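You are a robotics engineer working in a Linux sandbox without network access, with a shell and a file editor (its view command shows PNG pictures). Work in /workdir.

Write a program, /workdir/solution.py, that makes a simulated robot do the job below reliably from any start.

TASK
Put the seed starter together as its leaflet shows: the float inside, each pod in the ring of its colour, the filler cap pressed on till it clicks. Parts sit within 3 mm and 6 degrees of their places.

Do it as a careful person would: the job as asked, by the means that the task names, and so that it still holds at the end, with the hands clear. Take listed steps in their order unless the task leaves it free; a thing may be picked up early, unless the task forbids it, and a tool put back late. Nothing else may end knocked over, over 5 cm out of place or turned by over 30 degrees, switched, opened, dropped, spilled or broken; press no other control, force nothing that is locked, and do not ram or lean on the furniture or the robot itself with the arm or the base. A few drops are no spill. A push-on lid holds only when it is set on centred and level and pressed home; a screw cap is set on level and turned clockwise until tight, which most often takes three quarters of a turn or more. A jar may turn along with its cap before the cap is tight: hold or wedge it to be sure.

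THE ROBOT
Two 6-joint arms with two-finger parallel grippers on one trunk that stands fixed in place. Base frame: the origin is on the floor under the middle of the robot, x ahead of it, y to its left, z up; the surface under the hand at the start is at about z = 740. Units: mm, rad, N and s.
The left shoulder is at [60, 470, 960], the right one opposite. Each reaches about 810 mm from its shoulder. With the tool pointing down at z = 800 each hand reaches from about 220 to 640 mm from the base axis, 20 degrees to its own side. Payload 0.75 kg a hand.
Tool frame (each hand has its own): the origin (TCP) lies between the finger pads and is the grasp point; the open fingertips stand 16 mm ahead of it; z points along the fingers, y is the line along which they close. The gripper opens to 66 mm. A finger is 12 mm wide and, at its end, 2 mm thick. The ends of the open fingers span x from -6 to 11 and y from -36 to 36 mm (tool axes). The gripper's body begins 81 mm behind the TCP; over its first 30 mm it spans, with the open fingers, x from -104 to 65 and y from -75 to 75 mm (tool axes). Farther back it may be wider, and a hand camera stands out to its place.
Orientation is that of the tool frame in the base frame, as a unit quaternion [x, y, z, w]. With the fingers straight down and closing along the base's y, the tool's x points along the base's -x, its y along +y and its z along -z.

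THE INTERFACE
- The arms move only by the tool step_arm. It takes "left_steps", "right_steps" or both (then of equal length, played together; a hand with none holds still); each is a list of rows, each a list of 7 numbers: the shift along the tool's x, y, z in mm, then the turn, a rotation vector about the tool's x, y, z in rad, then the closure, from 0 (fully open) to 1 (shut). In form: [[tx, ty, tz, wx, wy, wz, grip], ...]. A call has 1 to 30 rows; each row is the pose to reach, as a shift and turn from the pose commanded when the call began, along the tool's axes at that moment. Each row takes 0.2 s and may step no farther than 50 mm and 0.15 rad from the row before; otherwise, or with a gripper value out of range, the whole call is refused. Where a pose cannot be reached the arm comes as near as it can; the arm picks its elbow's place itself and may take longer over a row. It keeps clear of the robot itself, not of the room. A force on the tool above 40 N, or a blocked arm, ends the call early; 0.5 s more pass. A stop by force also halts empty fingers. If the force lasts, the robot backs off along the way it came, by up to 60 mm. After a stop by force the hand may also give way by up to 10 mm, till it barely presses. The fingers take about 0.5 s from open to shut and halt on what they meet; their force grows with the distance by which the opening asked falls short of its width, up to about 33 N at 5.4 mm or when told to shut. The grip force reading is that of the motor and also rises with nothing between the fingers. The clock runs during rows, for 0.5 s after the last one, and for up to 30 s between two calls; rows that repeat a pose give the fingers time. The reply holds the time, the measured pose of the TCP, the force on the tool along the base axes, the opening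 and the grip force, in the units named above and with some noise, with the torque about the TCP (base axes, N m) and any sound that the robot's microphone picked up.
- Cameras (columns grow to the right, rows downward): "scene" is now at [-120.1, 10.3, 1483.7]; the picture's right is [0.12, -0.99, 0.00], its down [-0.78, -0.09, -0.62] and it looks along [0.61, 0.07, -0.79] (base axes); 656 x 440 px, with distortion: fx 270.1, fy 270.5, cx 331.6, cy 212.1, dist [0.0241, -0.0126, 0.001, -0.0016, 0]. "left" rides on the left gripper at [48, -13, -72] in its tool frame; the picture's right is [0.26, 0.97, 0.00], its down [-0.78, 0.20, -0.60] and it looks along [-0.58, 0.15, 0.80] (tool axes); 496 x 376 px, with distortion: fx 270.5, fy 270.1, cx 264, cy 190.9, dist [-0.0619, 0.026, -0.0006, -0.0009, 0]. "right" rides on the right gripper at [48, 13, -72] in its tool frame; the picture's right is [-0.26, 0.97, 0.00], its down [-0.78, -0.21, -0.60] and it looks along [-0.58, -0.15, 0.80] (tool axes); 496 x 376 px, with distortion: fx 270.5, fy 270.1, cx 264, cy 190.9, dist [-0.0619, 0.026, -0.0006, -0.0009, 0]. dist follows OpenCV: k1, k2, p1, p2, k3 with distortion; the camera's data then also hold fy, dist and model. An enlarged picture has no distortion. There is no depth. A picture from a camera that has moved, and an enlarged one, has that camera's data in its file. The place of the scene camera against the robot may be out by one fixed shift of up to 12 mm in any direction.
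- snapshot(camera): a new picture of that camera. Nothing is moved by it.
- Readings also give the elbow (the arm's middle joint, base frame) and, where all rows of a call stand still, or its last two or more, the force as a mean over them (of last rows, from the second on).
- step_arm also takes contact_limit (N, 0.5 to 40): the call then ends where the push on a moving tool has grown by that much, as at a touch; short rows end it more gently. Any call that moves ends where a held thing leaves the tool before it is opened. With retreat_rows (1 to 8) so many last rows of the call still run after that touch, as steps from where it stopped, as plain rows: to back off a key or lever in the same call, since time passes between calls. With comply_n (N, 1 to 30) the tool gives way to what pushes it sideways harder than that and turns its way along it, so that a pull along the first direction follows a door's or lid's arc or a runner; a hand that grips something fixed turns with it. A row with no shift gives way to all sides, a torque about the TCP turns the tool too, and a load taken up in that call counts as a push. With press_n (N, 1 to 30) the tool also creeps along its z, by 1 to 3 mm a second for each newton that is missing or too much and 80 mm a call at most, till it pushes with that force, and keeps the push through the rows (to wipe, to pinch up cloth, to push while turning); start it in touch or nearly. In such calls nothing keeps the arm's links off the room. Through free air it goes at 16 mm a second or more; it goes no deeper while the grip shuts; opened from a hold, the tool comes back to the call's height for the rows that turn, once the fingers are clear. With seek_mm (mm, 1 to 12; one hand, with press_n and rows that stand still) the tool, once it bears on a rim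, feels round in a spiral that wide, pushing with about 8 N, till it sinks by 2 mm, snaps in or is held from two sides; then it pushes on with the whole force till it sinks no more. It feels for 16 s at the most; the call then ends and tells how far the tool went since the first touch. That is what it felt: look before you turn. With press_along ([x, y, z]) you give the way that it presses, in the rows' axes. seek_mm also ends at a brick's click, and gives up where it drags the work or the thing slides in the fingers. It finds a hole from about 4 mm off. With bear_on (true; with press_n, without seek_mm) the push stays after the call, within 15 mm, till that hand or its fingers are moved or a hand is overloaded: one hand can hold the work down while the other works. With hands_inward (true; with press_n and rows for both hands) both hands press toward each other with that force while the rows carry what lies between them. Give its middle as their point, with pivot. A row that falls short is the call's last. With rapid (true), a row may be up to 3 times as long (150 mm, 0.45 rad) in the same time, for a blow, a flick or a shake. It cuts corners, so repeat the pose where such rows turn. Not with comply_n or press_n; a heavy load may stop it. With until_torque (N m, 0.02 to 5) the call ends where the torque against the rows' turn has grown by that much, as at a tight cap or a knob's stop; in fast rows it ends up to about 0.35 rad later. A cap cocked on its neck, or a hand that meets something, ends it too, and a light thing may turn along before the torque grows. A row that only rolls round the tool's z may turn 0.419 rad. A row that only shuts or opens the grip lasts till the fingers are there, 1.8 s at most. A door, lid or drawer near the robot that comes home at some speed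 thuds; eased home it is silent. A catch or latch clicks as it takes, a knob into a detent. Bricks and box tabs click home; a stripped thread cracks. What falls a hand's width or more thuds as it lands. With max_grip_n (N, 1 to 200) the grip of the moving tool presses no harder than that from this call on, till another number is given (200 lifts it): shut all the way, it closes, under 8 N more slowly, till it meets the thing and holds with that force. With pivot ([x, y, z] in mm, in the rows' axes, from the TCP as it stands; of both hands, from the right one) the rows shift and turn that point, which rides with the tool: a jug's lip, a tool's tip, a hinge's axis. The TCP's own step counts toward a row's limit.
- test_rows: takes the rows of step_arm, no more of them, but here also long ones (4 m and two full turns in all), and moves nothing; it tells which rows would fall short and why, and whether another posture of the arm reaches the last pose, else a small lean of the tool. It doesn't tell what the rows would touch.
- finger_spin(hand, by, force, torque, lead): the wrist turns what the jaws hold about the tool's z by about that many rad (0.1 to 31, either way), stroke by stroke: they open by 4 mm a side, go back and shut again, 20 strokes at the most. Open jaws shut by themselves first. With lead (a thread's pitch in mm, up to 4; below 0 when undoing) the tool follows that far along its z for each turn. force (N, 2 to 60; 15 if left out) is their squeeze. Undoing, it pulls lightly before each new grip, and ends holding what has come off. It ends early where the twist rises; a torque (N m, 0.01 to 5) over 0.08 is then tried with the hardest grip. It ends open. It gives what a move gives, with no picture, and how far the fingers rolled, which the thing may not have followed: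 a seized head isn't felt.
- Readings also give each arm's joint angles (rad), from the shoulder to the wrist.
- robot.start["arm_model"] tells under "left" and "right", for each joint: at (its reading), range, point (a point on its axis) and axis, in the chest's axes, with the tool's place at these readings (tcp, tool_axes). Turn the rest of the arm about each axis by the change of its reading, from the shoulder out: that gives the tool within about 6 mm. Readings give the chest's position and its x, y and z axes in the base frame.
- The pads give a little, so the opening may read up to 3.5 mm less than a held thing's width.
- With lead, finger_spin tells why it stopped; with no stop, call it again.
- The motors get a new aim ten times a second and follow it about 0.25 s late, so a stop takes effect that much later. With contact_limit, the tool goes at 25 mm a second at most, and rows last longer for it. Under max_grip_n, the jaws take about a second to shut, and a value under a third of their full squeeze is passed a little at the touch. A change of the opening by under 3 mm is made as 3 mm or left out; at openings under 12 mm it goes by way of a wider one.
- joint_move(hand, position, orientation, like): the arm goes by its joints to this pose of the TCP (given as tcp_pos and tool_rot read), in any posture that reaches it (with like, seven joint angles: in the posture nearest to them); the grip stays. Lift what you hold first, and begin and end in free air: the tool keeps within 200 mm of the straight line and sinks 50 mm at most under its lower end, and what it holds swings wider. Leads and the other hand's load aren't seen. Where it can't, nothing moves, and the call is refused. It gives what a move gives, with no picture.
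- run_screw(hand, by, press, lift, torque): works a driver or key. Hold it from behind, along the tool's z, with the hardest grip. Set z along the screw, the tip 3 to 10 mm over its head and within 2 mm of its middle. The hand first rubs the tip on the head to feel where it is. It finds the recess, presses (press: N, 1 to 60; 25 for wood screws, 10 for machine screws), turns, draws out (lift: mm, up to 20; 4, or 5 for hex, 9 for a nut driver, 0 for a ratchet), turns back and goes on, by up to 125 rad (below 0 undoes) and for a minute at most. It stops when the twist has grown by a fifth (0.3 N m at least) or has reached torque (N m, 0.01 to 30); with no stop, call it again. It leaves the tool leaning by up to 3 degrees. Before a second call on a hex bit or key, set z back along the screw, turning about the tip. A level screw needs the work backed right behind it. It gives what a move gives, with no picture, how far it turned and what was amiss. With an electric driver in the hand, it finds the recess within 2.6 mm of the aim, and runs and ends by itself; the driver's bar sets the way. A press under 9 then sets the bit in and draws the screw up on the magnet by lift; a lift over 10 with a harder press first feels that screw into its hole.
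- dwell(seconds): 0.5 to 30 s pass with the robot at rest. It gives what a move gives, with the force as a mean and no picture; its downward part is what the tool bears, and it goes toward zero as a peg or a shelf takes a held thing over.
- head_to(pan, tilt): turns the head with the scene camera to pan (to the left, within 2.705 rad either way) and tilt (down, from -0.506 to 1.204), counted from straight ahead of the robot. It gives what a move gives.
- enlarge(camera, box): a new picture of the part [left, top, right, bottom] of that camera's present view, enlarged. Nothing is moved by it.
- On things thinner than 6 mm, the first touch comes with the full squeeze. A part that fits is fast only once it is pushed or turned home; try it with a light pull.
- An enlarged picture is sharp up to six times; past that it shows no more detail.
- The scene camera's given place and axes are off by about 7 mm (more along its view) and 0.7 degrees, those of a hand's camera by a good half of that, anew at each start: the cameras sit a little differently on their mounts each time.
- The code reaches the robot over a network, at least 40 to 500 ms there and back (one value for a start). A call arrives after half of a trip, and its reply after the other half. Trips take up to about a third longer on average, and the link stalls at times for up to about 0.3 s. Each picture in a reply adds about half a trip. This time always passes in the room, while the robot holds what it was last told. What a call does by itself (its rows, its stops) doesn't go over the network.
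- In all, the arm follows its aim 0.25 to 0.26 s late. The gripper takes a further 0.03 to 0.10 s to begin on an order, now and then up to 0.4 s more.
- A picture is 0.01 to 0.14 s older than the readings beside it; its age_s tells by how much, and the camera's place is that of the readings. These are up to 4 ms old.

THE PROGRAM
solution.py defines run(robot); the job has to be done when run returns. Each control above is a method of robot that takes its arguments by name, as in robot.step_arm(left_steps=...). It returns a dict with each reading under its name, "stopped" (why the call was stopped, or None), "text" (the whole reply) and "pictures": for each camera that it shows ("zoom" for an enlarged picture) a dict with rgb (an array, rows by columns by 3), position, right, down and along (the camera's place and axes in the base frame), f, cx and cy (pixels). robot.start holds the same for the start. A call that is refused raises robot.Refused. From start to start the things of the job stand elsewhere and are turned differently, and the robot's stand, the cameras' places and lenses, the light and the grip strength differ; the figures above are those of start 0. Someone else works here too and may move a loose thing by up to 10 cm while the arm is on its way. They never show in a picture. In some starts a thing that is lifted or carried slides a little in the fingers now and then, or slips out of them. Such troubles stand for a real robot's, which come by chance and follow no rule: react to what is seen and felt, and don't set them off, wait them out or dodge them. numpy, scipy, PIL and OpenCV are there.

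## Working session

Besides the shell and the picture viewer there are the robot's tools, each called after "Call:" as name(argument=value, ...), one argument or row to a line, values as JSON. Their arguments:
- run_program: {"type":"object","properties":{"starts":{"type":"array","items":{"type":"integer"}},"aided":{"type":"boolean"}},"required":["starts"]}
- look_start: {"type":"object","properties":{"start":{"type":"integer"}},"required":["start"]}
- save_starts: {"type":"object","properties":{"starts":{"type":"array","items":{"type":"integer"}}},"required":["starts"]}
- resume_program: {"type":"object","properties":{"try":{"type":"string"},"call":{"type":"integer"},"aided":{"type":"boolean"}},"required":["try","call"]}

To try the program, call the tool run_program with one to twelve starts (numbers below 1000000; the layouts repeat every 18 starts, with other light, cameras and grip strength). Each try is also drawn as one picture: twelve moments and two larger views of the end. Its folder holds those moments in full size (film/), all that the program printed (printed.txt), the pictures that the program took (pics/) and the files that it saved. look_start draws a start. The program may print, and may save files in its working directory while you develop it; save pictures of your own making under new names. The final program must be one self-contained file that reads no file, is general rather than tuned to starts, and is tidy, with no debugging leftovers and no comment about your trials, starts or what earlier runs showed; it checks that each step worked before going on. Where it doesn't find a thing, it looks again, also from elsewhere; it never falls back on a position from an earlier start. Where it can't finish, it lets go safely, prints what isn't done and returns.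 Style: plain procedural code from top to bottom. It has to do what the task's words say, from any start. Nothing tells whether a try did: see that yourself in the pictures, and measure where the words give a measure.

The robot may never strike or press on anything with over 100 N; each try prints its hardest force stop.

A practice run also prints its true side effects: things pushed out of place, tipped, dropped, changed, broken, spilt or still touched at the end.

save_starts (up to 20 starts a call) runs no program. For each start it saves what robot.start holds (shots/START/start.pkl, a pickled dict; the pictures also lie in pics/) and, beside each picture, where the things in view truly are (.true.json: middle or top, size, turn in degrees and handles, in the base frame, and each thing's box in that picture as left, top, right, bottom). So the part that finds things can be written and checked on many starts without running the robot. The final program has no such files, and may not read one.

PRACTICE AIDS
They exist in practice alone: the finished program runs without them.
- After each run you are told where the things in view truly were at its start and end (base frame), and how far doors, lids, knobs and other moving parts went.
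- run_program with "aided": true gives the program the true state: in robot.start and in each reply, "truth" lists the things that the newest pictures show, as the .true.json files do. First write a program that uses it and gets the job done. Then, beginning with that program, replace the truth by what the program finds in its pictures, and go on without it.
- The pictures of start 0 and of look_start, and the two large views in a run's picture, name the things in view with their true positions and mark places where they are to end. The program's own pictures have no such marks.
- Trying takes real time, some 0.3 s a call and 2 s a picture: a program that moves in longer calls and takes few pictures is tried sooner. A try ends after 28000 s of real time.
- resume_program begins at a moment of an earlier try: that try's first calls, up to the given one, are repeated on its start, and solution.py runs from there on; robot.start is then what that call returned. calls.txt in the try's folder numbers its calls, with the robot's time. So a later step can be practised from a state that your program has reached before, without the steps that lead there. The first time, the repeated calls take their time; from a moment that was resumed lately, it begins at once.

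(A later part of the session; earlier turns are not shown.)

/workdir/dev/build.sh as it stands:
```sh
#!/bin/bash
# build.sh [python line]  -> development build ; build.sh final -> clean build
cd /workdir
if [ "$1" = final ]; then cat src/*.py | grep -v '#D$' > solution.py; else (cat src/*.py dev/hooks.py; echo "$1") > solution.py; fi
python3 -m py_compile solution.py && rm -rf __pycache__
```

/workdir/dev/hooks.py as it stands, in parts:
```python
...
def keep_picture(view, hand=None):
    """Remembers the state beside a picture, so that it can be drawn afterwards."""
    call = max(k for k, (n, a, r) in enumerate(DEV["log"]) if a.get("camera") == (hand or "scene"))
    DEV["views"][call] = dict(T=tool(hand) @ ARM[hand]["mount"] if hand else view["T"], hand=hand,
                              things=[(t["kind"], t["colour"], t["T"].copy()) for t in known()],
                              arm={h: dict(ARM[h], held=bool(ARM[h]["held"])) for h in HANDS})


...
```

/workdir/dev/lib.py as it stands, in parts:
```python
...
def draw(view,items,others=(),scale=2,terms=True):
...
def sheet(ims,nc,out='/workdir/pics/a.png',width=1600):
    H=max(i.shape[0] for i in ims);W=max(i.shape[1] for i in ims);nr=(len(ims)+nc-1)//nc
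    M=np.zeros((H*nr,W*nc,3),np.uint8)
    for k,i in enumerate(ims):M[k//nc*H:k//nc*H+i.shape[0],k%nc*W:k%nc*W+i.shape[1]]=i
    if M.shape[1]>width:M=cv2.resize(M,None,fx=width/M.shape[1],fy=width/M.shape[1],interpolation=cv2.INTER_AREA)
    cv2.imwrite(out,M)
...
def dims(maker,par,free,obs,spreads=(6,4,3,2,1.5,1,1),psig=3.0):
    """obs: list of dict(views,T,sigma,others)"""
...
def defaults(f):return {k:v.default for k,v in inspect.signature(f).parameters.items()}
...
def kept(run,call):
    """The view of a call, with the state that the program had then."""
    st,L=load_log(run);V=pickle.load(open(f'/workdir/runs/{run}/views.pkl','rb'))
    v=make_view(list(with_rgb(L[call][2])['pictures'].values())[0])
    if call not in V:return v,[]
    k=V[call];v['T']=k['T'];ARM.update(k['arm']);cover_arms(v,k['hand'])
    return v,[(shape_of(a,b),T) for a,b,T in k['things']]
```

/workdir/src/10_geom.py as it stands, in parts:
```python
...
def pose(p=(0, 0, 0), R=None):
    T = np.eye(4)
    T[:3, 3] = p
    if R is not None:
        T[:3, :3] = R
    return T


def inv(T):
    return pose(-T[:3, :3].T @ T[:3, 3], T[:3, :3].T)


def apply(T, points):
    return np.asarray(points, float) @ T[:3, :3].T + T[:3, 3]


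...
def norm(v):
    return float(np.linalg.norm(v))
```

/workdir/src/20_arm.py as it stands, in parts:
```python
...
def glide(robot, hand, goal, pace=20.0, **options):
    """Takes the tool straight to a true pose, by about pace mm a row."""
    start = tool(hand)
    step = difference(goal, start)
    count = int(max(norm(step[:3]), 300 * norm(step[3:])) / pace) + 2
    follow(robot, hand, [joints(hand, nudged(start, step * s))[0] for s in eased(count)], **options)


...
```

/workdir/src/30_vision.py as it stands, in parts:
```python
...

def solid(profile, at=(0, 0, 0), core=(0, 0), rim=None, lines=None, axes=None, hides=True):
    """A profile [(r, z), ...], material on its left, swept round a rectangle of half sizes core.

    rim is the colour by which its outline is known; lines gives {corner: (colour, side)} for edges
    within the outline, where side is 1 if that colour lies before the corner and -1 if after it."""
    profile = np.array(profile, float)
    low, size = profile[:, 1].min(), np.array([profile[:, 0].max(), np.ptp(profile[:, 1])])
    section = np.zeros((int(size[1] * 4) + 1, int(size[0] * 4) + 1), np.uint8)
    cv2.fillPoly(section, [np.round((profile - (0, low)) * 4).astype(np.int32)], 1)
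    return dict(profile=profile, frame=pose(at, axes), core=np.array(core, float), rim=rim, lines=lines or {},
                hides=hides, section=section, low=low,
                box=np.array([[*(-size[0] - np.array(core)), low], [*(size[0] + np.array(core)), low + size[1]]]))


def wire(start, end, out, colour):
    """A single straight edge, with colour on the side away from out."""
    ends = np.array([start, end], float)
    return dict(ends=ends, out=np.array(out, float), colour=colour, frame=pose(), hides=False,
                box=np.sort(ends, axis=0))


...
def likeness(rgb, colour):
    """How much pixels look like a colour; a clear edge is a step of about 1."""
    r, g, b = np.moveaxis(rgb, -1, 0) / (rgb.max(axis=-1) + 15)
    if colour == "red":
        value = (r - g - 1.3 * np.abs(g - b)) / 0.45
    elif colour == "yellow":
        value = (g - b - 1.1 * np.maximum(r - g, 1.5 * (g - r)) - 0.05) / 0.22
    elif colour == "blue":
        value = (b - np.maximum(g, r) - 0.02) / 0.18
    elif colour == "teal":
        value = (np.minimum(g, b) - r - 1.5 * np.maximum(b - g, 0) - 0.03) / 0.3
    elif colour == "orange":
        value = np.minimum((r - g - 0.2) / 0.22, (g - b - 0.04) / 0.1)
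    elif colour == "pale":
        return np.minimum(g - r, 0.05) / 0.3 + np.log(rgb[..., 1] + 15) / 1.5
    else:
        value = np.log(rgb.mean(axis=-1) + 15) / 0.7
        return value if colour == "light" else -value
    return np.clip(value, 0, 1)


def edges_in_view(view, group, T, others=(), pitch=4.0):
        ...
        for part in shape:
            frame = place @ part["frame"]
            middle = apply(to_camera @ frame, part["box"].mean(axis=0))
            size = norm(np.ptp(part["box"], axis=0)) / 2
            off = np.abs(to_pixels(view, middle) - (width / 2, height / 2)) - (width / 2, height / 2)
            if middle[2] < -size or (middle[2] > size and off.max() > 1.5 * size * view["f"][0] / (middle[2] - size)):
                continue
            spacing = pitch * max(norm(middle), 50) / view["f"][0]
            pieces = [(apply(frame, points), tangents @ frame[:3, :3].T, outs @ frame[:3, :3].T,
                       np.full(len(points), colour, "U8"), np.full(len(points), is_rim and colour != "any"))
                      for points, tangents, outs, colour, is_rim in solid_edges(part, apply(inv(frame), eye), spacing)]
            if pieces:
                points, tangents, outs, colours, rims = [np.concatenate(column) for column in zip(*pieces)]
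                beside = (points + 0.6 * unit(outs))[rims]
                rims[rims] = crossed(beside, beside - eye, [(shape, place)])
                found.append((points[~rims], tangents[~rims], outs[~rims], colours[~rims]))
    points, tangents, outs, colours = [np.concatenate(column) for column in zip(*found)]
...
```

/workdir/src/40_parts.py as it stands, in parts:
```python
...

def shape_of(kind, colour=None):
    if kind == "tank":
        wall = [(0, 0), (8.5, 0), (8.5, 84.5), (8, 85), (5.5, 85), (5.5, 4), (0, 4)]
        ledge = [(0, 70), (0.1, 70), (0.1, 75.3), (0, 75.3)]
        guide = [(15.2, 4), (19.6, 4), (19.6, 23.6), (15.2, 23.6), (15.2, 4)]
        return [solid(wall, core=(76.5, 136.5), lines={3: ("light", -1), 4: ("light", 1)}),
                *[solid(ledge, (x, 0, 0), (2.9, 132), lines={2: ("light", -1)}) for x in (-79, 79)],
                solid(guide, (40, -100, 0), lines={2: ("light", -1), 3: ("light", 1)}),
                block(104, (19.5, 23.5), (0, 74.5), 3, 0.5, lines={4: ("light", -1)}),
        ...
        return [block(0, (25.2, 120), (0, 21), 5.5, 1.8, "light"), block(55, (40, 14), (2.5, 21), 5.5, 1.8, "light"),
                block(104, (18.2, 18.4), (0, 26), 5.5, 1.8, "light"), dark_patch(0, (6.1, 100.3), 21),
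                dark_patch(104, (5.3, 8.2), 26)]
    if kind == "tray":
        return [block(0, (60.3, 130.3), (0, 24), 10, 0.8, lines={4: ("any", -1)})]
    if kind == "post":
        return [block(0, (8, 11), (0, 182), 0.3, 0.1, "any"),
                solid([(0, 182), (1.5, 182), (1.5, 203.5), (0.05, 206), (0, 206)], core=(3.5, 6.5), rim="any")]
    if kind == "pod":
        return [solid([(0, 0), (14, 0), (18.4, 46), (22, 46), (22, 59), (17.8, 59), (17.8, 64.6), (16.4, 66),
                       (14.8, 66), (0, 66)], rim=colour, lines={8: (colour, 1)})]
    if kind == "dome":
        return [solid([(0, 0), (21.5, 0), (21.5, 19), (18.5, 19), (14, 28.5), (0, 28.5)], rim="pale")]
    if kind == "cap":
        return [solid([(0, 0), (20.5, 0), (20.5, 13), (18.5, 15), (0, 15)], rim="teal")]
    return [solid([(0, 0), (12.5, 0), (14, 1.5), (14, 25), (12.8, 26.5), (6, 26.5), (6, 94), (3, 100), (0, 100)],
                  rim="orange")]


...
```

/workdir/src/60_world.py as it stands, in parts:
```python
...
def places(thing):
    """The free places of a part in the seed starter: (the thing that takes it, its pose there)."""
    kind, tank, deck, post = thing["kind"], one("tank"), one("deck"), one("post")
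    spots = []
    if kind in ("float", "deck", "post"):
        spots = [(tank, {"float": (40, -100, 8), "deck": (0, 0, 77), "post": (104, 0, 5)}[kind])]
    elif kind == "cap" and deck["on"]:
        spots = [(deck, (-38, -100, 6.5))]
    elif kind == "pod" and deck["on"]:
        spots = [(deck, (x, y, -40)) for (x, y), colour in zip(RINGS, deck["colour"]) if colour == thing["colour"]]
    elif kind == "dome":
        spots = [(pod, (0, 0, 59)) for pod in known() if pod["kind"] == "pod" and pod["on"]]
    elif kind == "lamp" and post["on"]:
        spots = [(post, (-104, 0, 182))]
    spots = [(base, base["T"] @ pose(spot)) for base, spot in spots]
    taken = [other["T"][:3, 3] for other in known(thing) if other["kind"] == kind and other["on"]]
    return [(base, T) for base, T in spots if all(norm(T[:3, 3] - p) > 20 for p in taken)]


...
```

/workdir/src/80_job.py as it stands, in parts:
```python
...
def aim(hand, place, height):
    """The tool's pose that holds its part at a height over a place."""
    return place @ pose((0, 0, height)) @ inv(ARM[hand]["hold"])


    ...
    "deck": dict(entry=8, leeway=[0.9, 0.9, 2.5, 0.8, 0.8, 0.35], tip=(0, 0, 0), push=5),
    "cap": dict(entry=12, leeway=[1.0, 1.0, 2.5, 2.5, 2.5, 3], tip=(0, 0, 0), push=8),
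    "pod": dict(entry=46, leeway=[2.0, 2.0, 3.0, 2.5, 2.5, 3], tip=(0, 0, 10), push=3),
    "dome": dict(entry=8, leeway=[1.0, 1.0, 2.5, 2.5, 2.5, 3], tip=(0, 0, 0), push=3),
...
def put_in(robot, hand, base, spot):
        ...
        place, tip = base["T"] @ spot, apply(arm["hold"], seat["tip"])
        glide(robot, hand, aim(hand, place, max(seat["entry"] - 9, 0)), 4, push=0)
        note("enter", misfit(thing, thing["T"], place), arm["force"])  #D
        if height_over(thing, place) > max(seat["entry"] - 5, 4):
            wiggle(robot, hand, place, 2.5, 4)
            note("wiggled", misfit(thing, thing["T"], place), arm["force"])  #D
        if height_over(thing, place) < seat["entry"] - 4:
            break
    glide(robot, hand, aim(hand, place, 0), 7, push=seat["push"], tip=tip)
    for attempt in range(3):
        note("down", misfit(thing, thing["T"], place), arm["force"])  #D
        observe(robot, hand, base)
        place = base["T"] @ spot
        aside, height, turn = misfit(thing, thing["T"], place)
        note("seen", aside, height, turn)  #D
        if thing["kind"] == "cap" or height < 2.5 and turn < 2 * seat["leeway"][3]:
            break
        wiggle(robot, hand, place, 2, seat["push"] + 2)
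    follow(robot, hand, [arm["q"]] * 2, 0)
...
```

View /workdir/pics/b.png

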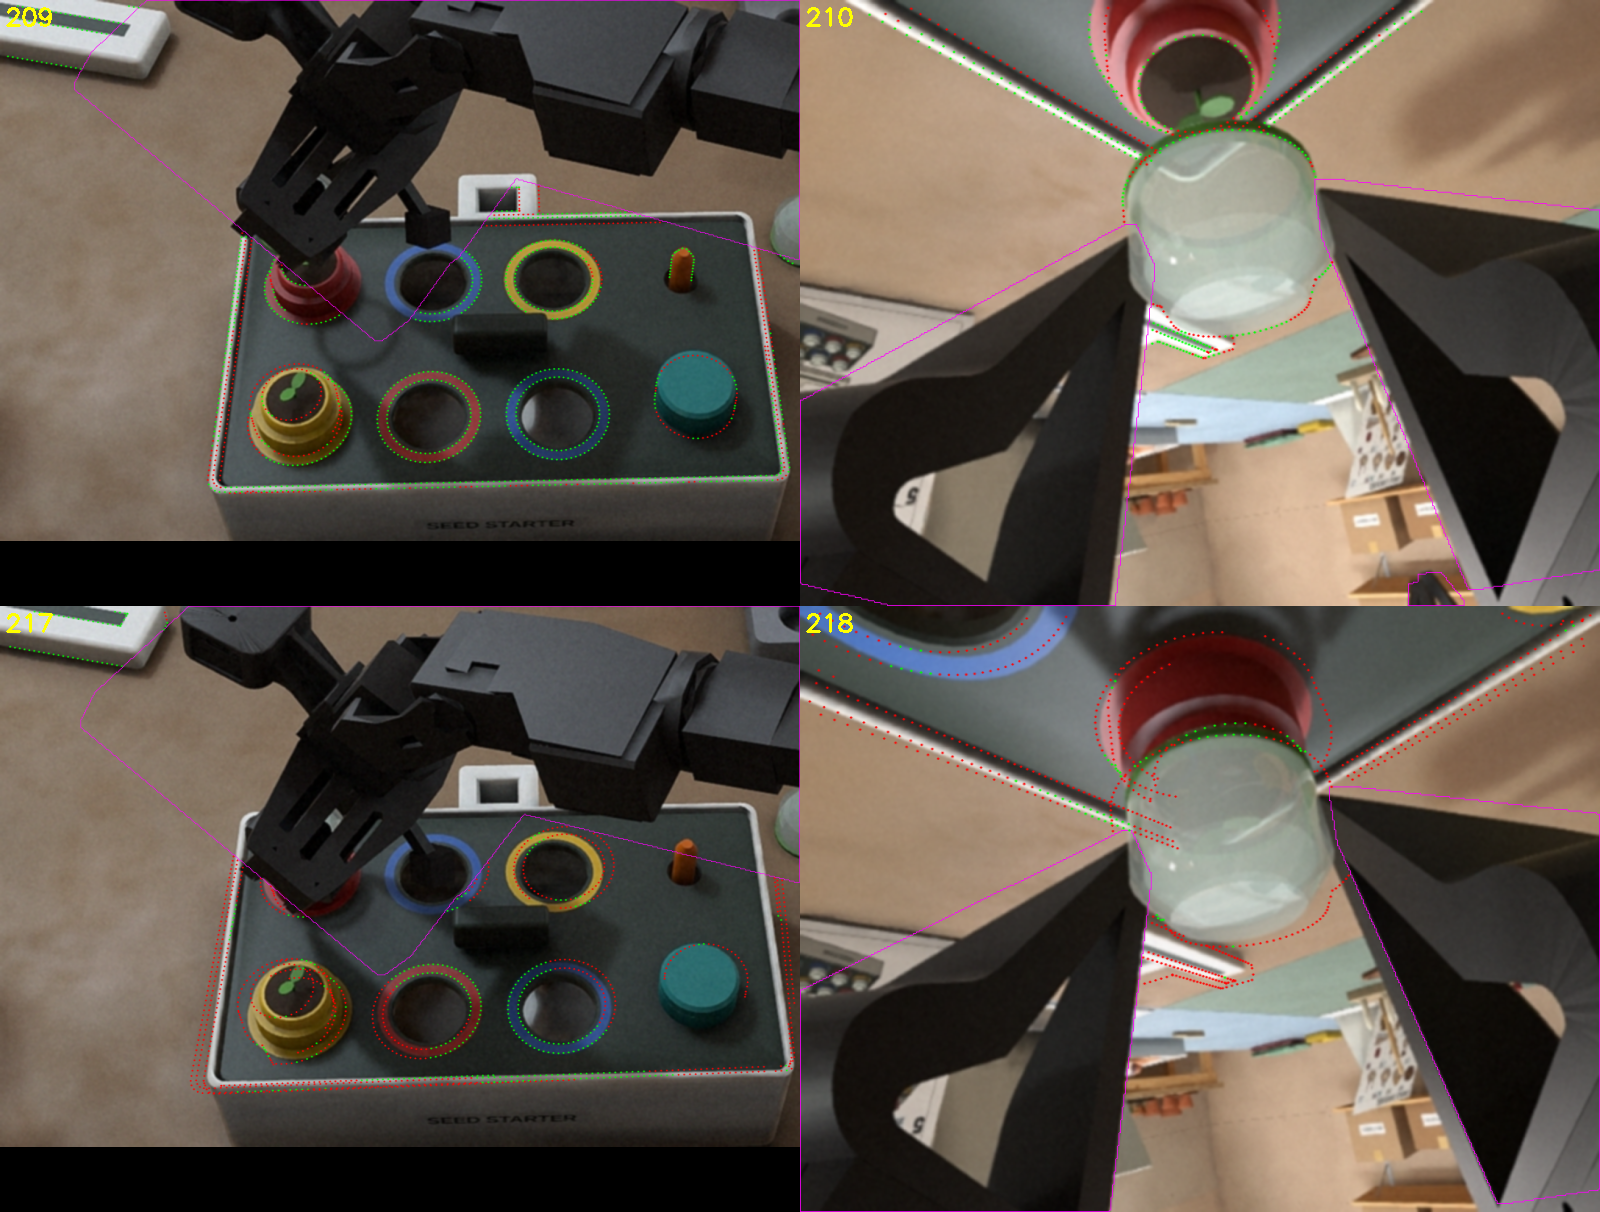

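View /workdir/pics/a.png

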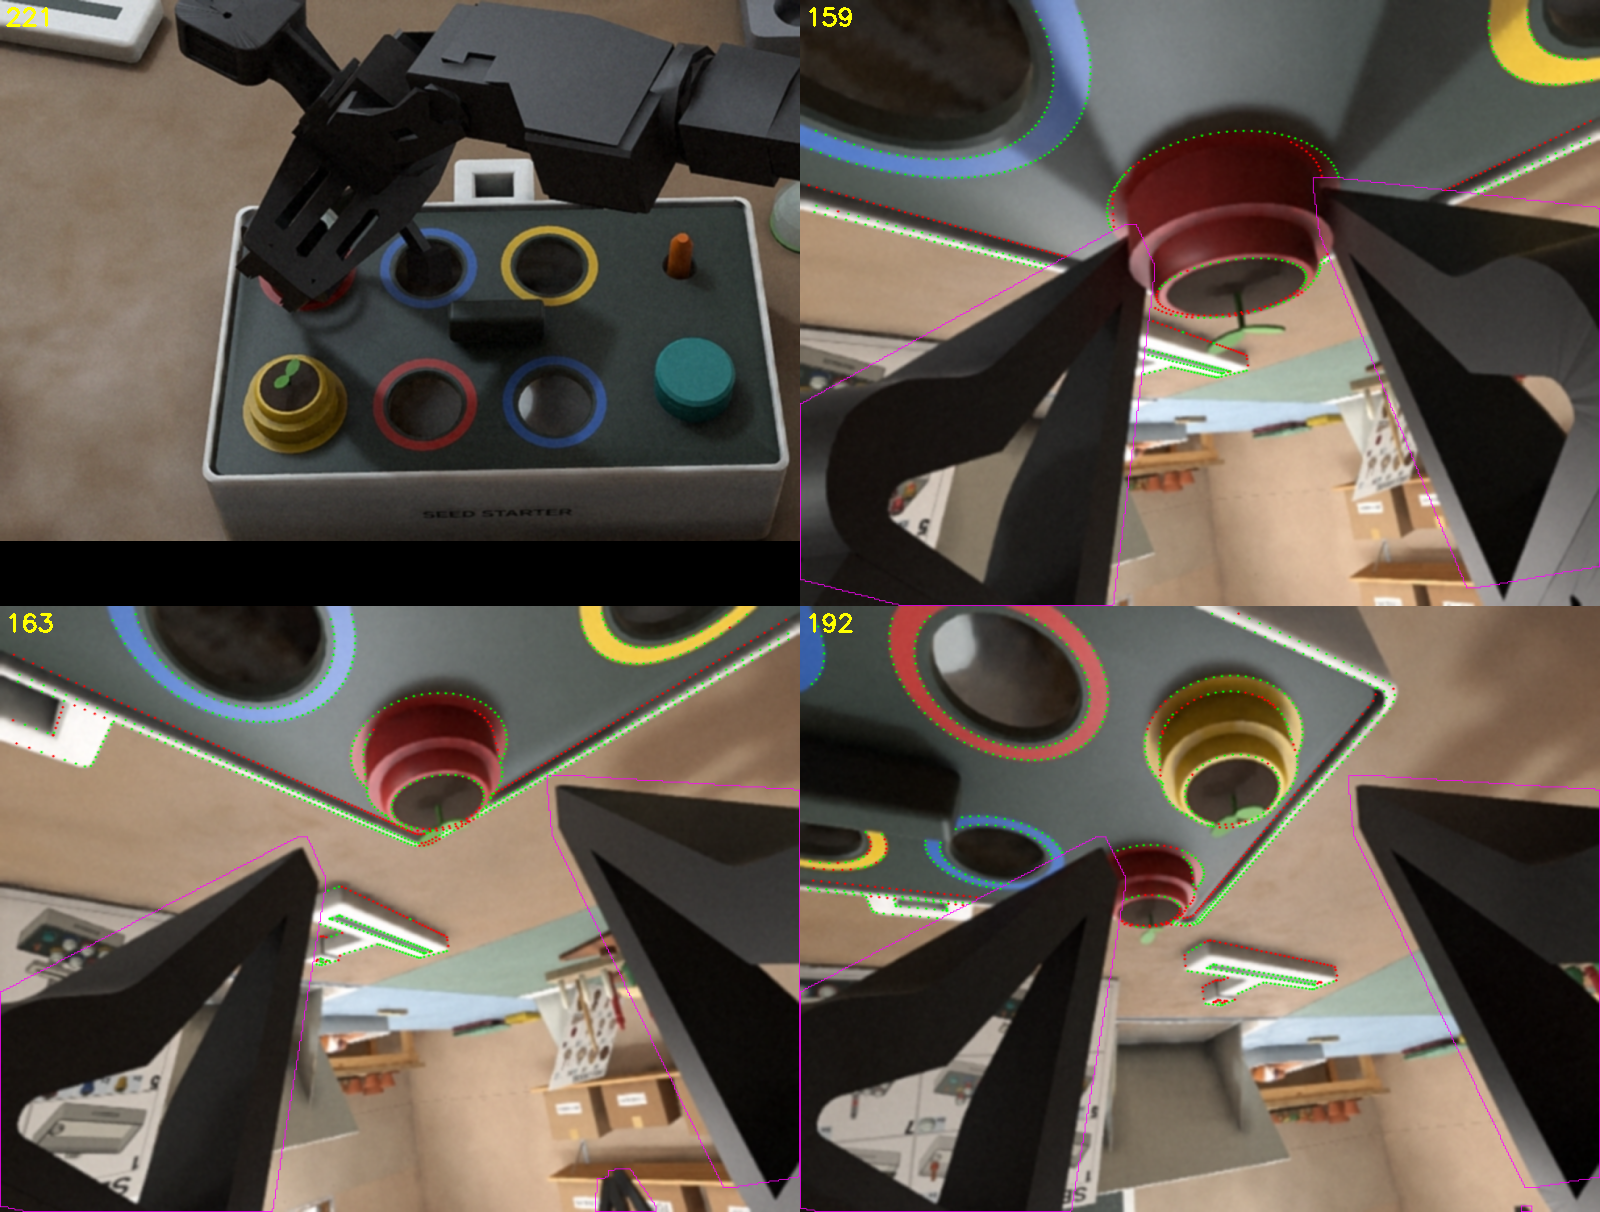

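```bash
cd /workdir; cat > /tmp/a.py <<'E'
exec(open('/workdir/dev/lib.py').read())
V=pickle.load(open('/workdir/runs/014_start20/views.pkl','rb'))
for c in (159,192,209,217):print(c,np.linalg.det(V[c]['things'][0][2])-1)
ims=[]
for c,box in ((152,(150,40,380,260)),(155,(150,40,380,260)),(181,(150,40,380,260)),(188,(150,40,380,260)),(205,(150,40,380,260)),(210,(150,40,380,260))):
    v,items=kept('014_start20',c);im=draw(v,[],scale=3);ims.append(im[box[1]*3:box[3]*3,box[0]*3:box[2]*3])
sheet(ims,3,width=1900)
E
python3 /tmp/a.py
```

```text
159 -1.204154403189328e-06
192 0.0002774312752085173
209 0.008488902381390995
217 0.06300356949929897
```

View /workdir/pics/a.png

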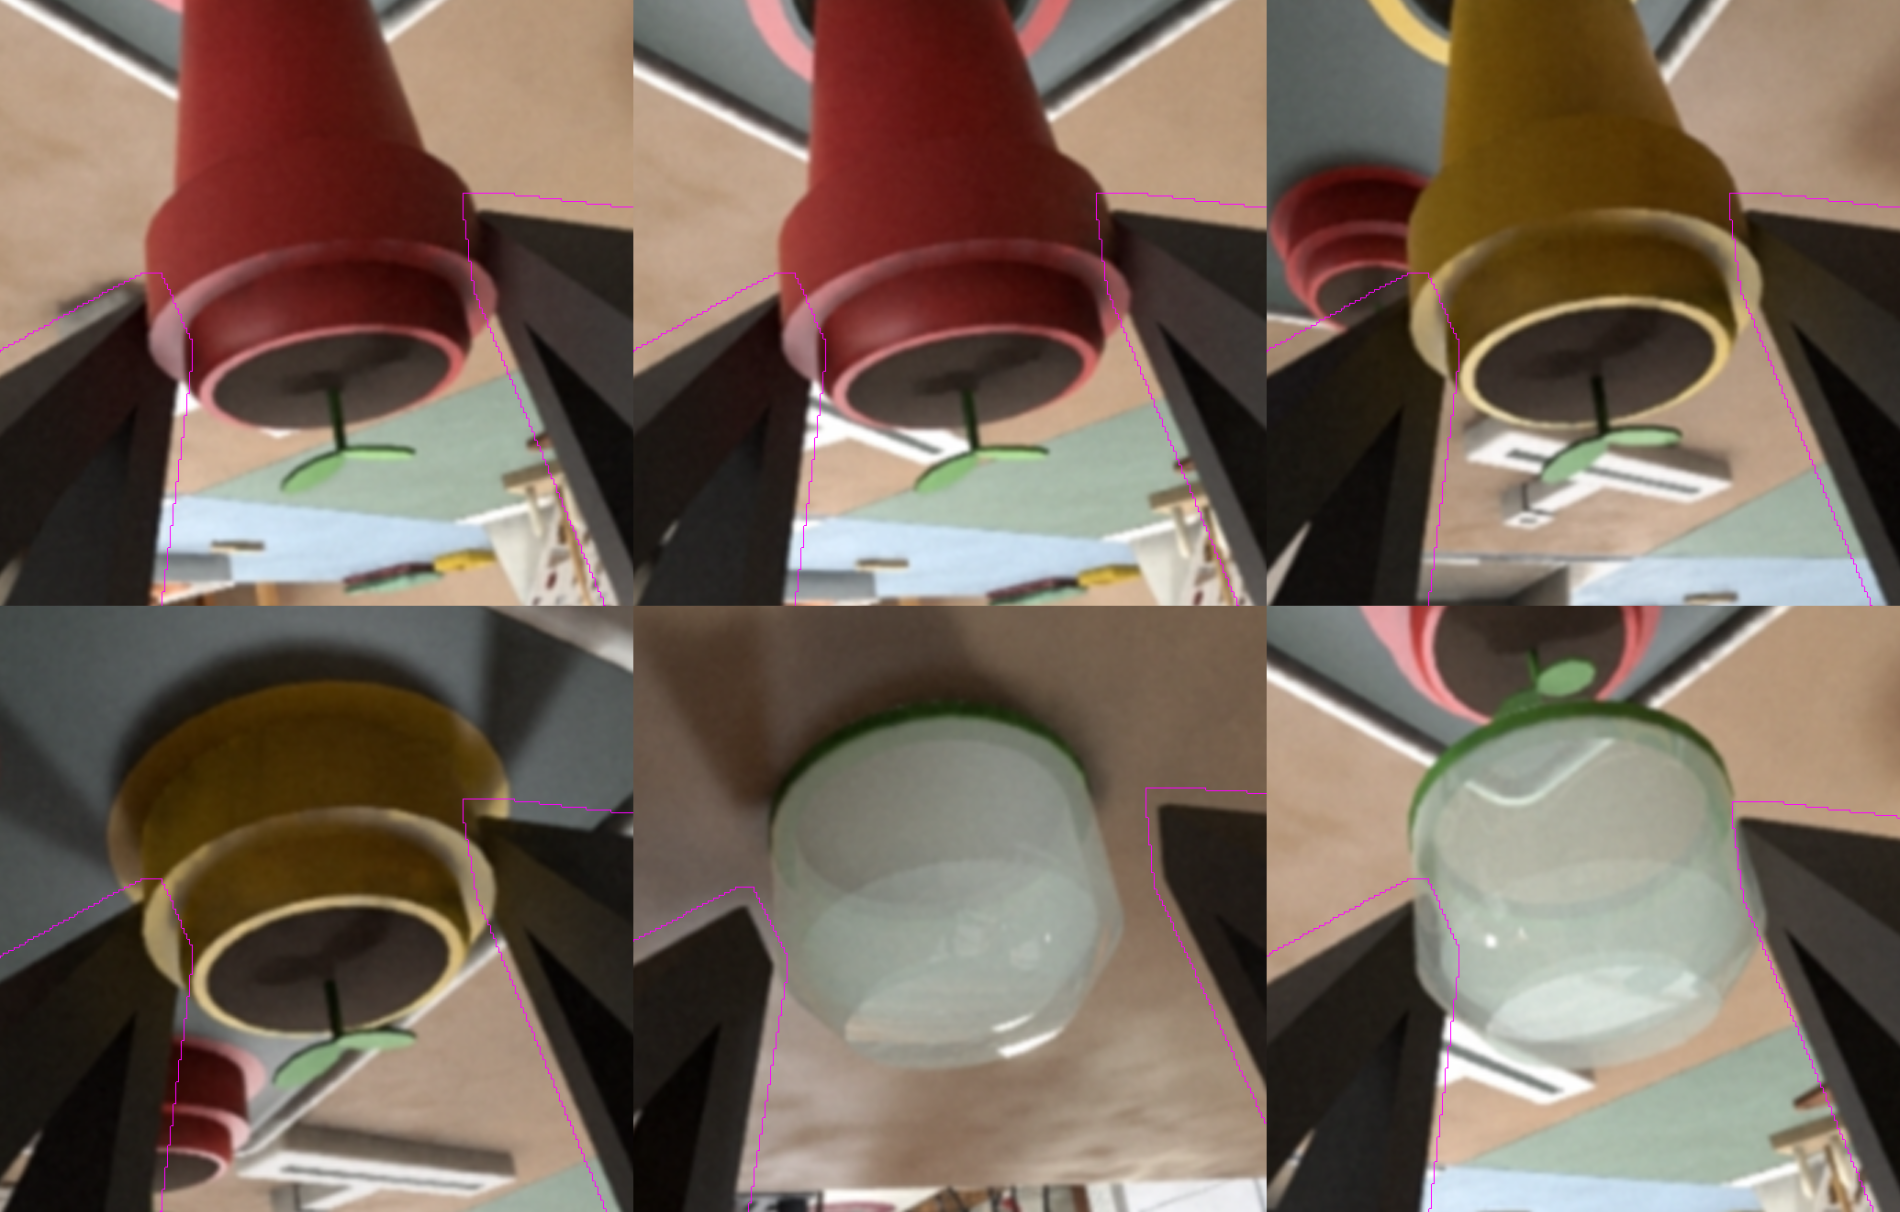

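```bash
cd /workdir; python3 - <<'E'
def sub(f,a,b,n=1):
    s=open(f).read()
    assert a in s,(f,a)
    open(f,'w').write(s.replace(a,b) if n==0 else s.replace(a,b,n))
sub('src/10_geom.py','    return pose(-T[:3, :3].T @ T[:3, 3], T[:3, :3].T)','    return np.linalg.inv(T)')
sub('src/30_vision.py','''    elif colour == "pale":''','''    elif colour == "green":
        value = (g - np.maximum(r, b) - 0.08) / 0.15
    elif colour == "pale":''')
E
cat > /tmp/sub.py <<'E'
def sub(f,a,b,n=1):
    f='/workdir/'+f
    s=open(f).read()
    assert a in s,(f,a)
    open(f,'w').write(s.replace(a,b) if n==0 else s.replace(a,b,n))
def between(f,a,b,new):
    f='/workdir/'+f
    s=open(f).read();i=s.index(a);j=s.index(b,i) if b else len(s)
    open(f,'w').write(s[:i]+new+s[j:])
E
cat > /tmp/a.py <<'E'
exec(open('/workdir/dev/lib.py').read())
def nearest(items,V,c,kind):
    k=V[c];p=apply(k['T'],(0,0,100))
    return min([t for t in k['things'] if t[0]==kind],key=lambda t:norm(t[2][:3,3]+(0,0,40)-p))
run='014_start20'
V=pickle.load(open(f'/workdir/runs/{run}/views.pkl','rb'))
print([c for c in V if c!='moves' and c>140 and V[c]['hand']])
def mk(colour):
    def pod(r0=14,r1=18.4,z1=46,z2=59,r3=17.8,z3=63,r4=16.4,r5=14.8,z5=66.2):
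        return [solid([(0,0),(r0,0),(r1,z1),(22,z1),(22,z2),(r3,z2),(r3,z3),(r4,66),(r5,z5),(0,z5)],rim=colour,lines={4:("any",1),5:("light",1),7:("any",1),8:("light",1)})]
    return pod
ims=[]
for colour,cs in (('red',(145,147,152,155)),('yellow',(174,176,181,184))):
    obs=[]
    for c in cs:
        v,items=kept(run,c);t=nearest(items,V,c,'pod');u,_,w=np.linalg.svd(t[2][:3,:3]);T=pose(t[2][:3,3],u@w)
        obs.append(dict(views=[v],T=T,sigma=[3,3,3,2,2,.1],others=[x for x in items if x[1] is not t[2] and norm(x[1][:3,3]-T[:3,3])>1]))
    par=dims(mk(colour),defaults(mk(colour)),['r0','r1','z1','z2','r3','r4','r5','z5'],obs)
    for o in obs[1:3]:ims.append(draw(o['views'][0],[(mk(colour)(**par),o['T'])],o['others'],scale=3)[0:800,400:1200])
def dome(r0=21.7,z0=3,r1=21.3,z1=19,r2=18.5,r3=14,z3=28.5):
    return [solid([(0,0),(r0,0),(r0,z0),(0,z0)],rim='green',lines={2:('green',1)}),solid([(0,z0),(r1,z0),(r1,z1),(r2,z1),(r3,z3),(0,z3)],rim='pale')]
obs=[]
for c in (201,203,205,210,218):
    v,items=kept(run,c);t=nearest(items,V,c,'dome');u,_,w=np.linalg.svd(t[2][:3,:3]);T=pose(t[2][:3,3],u@w)
    u,_,w=np.linalg.svd(v['T'][:3,:3]);v['T'][:3,:3]=u@w
    obs.append(dict(views=[v],T=T,sigma=[3,3,3,2,2,.1]))
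par=dims(dome,defaults(dome),['r0','z0','z1','r2','r3','z3'],obs)
for o in obs[2:4]:ims.append(draw(o['views'][0],[(dome(**par),o['T'])],scale=3)[0:800,400:1200])
sheet(ims,3,width=1900)
E
python3 /tmp/a.py
```

```text
[143, 145, 147, 152, 155, 159, 163, 172, 174, 176, 181, 184, 188, 192, 201, 203, 205, 210, 218]
960/1046 r0=14.26(0.19) r1=18.68(0.16) z1=45.52(0.27) z2=58.96(0.12) r3=18.20(0.12) r4=16.55(0.10) r5=14.95(0.10) z5=65.99(0.10)
878/1028 r0=14.21(0.23) r1=18.75(0.24) z1=45.58(0.38) z2=58.96(0.14) r3=18.23(0.14) r4=16.48(0.10) r5=14.95(0.09) z5=65.93(0.09)
726/871 r0=21.32(0.09) z0=2.63(0.15) z1=21.19(0.46) r2=21.22(0.41) r3=13.87(0.38) z3=30.04(0.45)
```

View /workdir/pics/a.png

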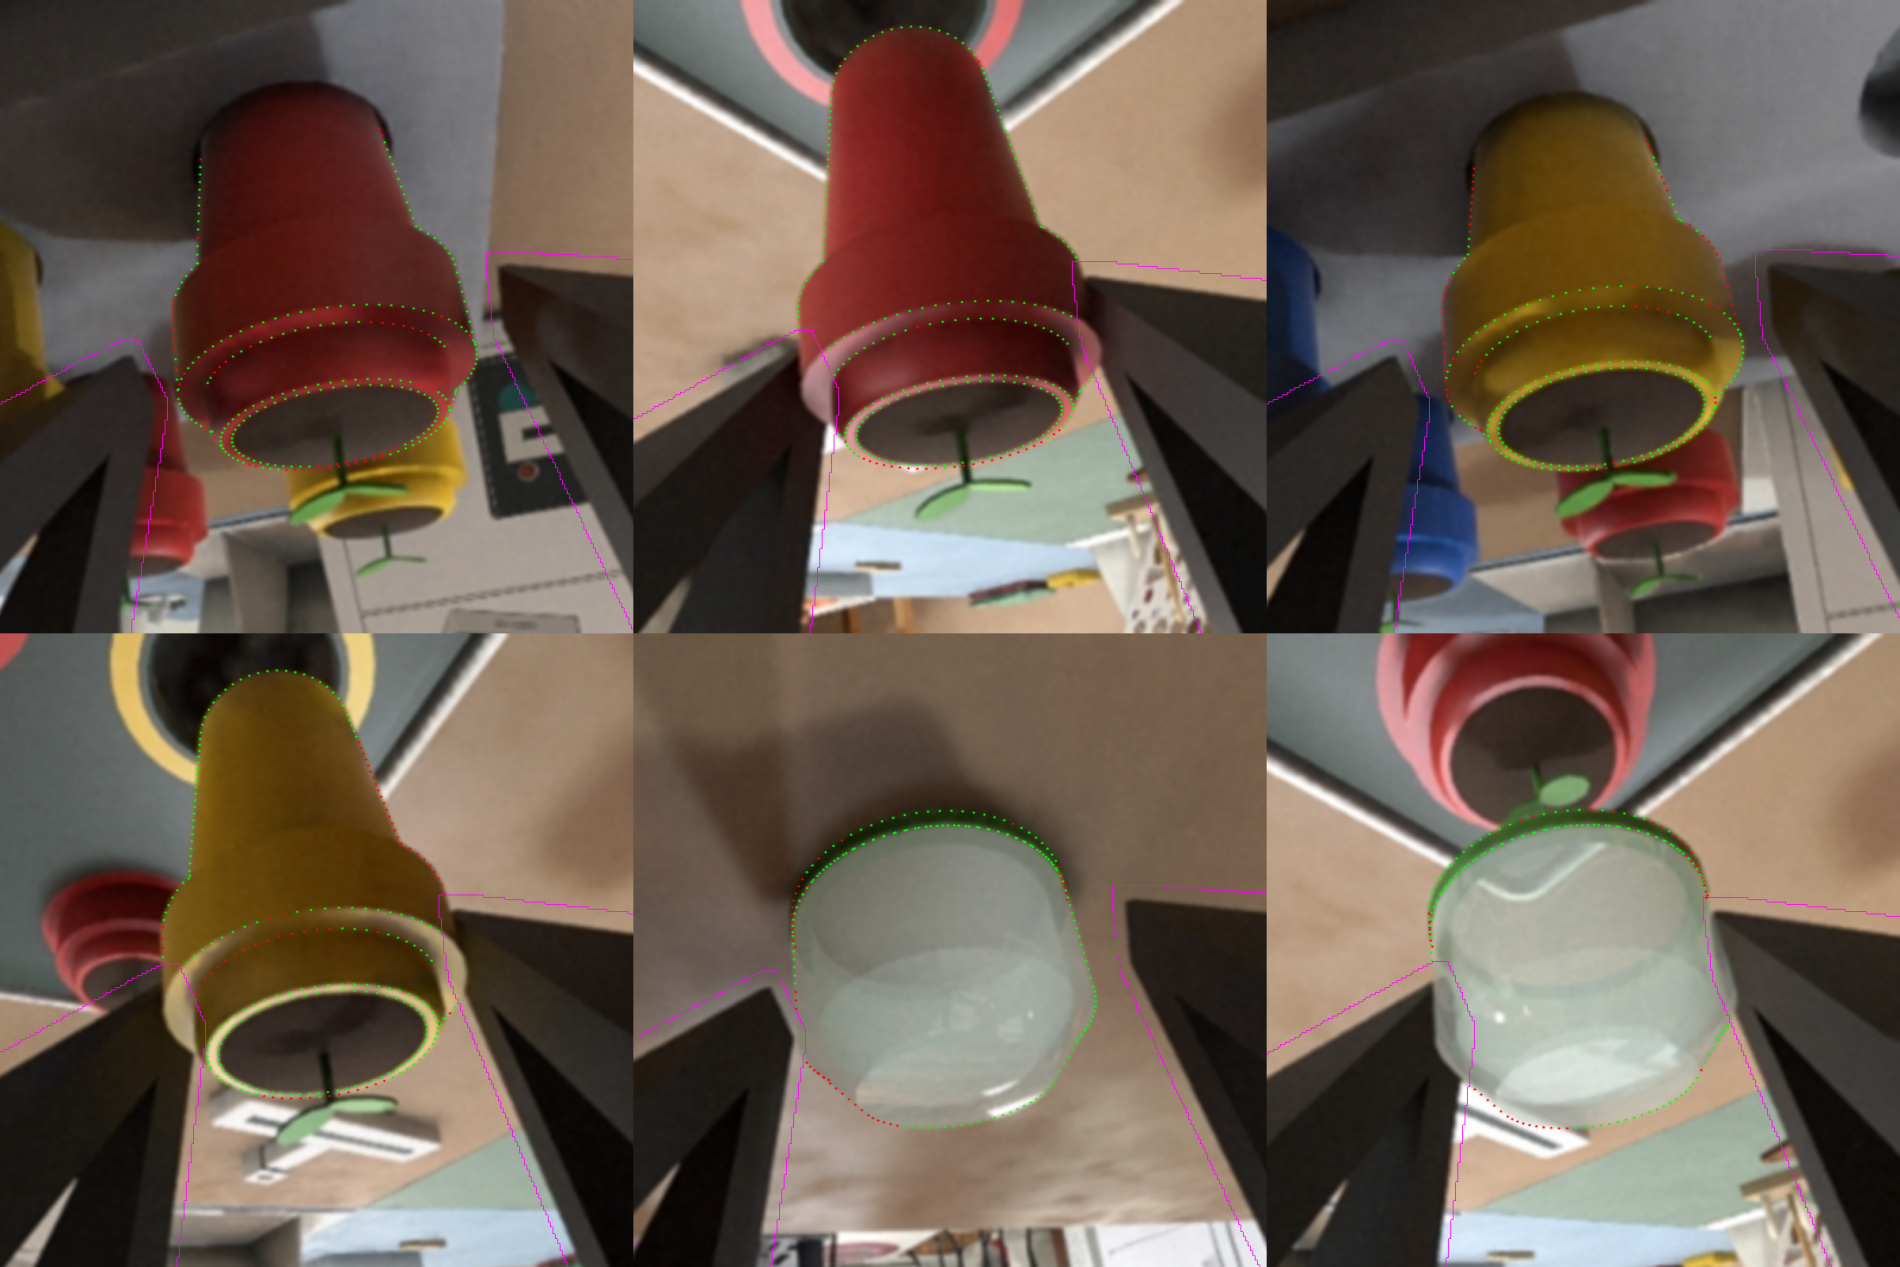

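```bash
cd /workdir; python3 - <<'E'
exec(open('/tmp/sub.py').read())
f='src/30_vision.py'
sub(f,'axes=None, hides=True):','hides=True, fine=False):')
sub(f,'frame=pose(at, axes)','frame=pose(at)')
sub(f,'hides=hides, section','hides=hides, fine=fine, section')
sub(f,'''and -1 if after it."""''','''and -1 if after it.
    A fine solid is looked for only in close pictures."""''')
sub(f,'frame=pose(), hides=False,','frame=pose(), hides=False, fine=False,')
sub(f,'''            pieces = [(apply(frame, points)''','''            if part["fine"] and spacing > 0.8 * pitch:
                continue
            pieces = [(apply(frame, points)''')
f='src/40_parts.py'
sub(f,'def shape_of(kind, colour=None):','def shape_of(kind, colour=None, seated=False):')
between(f,'    if kind == "pod":','    if kind == "cap":','''    if kind == "pod":  # once it is seated, its outline is lost against the ring
        body = [(0, 0), (14.2, 0), (18.7, 45.6), (22, 45.6), (22, 59), (18.2, 59), (18.2, 63), (16.5, 66), (15, 66), (0, 66)]
        return [solid(body, rim=None if seated else colour, lines={8: (colour, 1)}),
                solid(body, lines={4: ("any", 1), 5: ("light", 1), 7: ("any", 1)}, hides=False, fine=True)]
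    if kind == "dome":
        return [solid([(0, 2.7), (21.4, 2.7), (21.4, 21), (14, 30), (0, 30)], rim="pale"),
                solid([(0, 0), (21.4, 0), (21.4, 2.7), (0, 2.7)], rim="green", fine=True)]
''')
sub('src/60_world.py','(x, y, -40)','(x, y, -39.6)')
f='src/80_job.py'
sub(f,'''    glide(robot, hand, aim(hand, place, 0), 7, push=seat["push"], tip=tip)
''','''    glide(robot, hand, aim(hand, place, 0), 7, push=seat["push"], tip=tip)
    thing["shape"] = shape_of(thing["kind"], thing["colour"], seated=True)
''')
sub(f,'tip=(0, 0, 0), push=8),\n    "pod"','tip=(0, 0, 0), push=2),\n    "pod"')
sub('dev/hooks.py','(t["kind"], t["colour"], t["T"].copy())','(t["kind"], t["colour"], t["T"].copy(), t["shape"])')
sub('dev/lib.py',"[(shape_of(a,b),T) for a,b,T in k['things']]","[(t[3] if len(t)>3 else shape_of(t[0],t[1]),t[2]) for t in k['things']]")
E
dev/build.sh 'DEV["limit"]=dict(pod=2,dome=2)'; sed -n 136,146p runs/014_start20/calls.txt | cut -c1-150
```

```text
136 219.9 s step_arm
137 220.3 s enlarge
138 221.1 s enlarge
139 221.8 s enlarge
140 222.6 s enlarge
141 223.3 s enlarge
142 224.0 s enlarge
143 228.7 s step_arm
144 229.2 s snapshot
145 231.2 s step_arm
146 231.6 s snapshot
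```

Call:
resume_program(
  try="014_start20",
  call=136,
)

```text
start 20: the program ran to its end; ended at 478 s after 167 calls; force stops 0; side effects: ss post is still touched; picture: runs/015_start20/film.png
truly, at the start (base frame, mm): seed starter tank middle [531.0, 20.0, 782.0], turned -94.0 degrees; level float middle [459.0, -356.0, 790.0], turned -73.0 degrees; grow deck middle [467.0, 386.0, 754.0], turned -88.0 degrees; red seed pod middle [676.0, -254.0, 785.0], turned -90.0 degrees; pod dome middle [440.0, -172.0, 755.0], turned -81.0 degrees; blue seed pod middle [608.0, -321.0, 785.0], turned -90.0 degrees; pod dome middle [349.0, -248.0, 755.0], turned -82.0 degrees; yellow seed pod middle [677.0, -186.0, 785.0], turned -90.0 degrees; pod dome middle [360.0, -343.0, 755.0], turned -69.0 degrees; yellow seed pod middle [608.0, -253.0, 785.0], turned -90.0 degrees; pod dome middle [511.0, -199.0, 755.0], turned -84.0 degrees; red seed pod middle [609.0, -185.0, 785.0], turned -90.0 degrees; pod dome middle [468.0, -265.0, 755.0], turned -75.0 degrees; blue seed pod middle [676.0, -322.0, 785.0], turned -90.0 degrees; pod dome middle [535.0, -351.0, 755.0], turned -118.0 degrees; lamp post middle [661.0, -385.0, 847.0], turned -90.0 degrees
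truly, at the end (base frame, mm): seed starter tank middle [329.0, 18.0, 782.0], turned -89.0 degrees; level float middle [351.0, -83.0, 798.0], turned 137.0 degrees; grow deck middle [310.0, 18.0, 831.0], turned -90.0 degrees; red seed pod middle [674.0, -254.0, 785.0], turned -90.0 degrees; pod dome middle [440.0, -172.0, 755.0], turned -81.0 degrees; blue seed pod middle [606.0, -322.0, 785.0], turned -90.0 degrees; pod dome middle [268.0, 120.0, 851.0], turned 8.0 degrees; yellow seed pod middle [673.0, -186.0, 785.0], turned -90.0 degrees; pod dome middle [352.0, 121.0, 851.0], turned 41.0 degrees; yellow seed pod middle [268.0, 121.0, 815.0], turned -51.0 degrees; pod dome middle [511.0, -199.0, 755.0], turned -84.0 degrees; red seed pod middle [351.0, 121.0, 815.0], turned -25.0 degrees; pod dome middle [468.0, -265.0, 755.0], turned -75.0 degrees; blue seed pod middle [674.0, -322.0, 785.0], turned -90.0 degrees; pod dome middle [535.0, -351.0, 755.0], turned -118.0 degrees; lamp post middle [413.0, 17.0, 883.0], turned -89.0 degrees
Traceback (most recent call last):
  File "solution.py", line 1593, in run
    _run(Logged(robot))
    ~~~~^^^^^^^^^^^^^^^
  File "solution.py", line 1527, in run
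    fit_next(robot, undone()[0]["kind"])
    ~~~~~~~~^^^^^^^^^^^^^^^^^^^^^^^^^^^^
  File "solution.py", line 1506, in fit_next
    return put_in(robot, hand, base, spot)
  File "solution.py", line 1414, in put_in
    observe(robot, hand, base)
    ~~~~~~~^^^^^^^^^^^^^^^^^^^
  File "solution.py", line 1241, in observe
    raise Setback(f"the {name_of(thing)} is not seen in the hand")
<run_path>.Setback: the post is not seen in the hand
```

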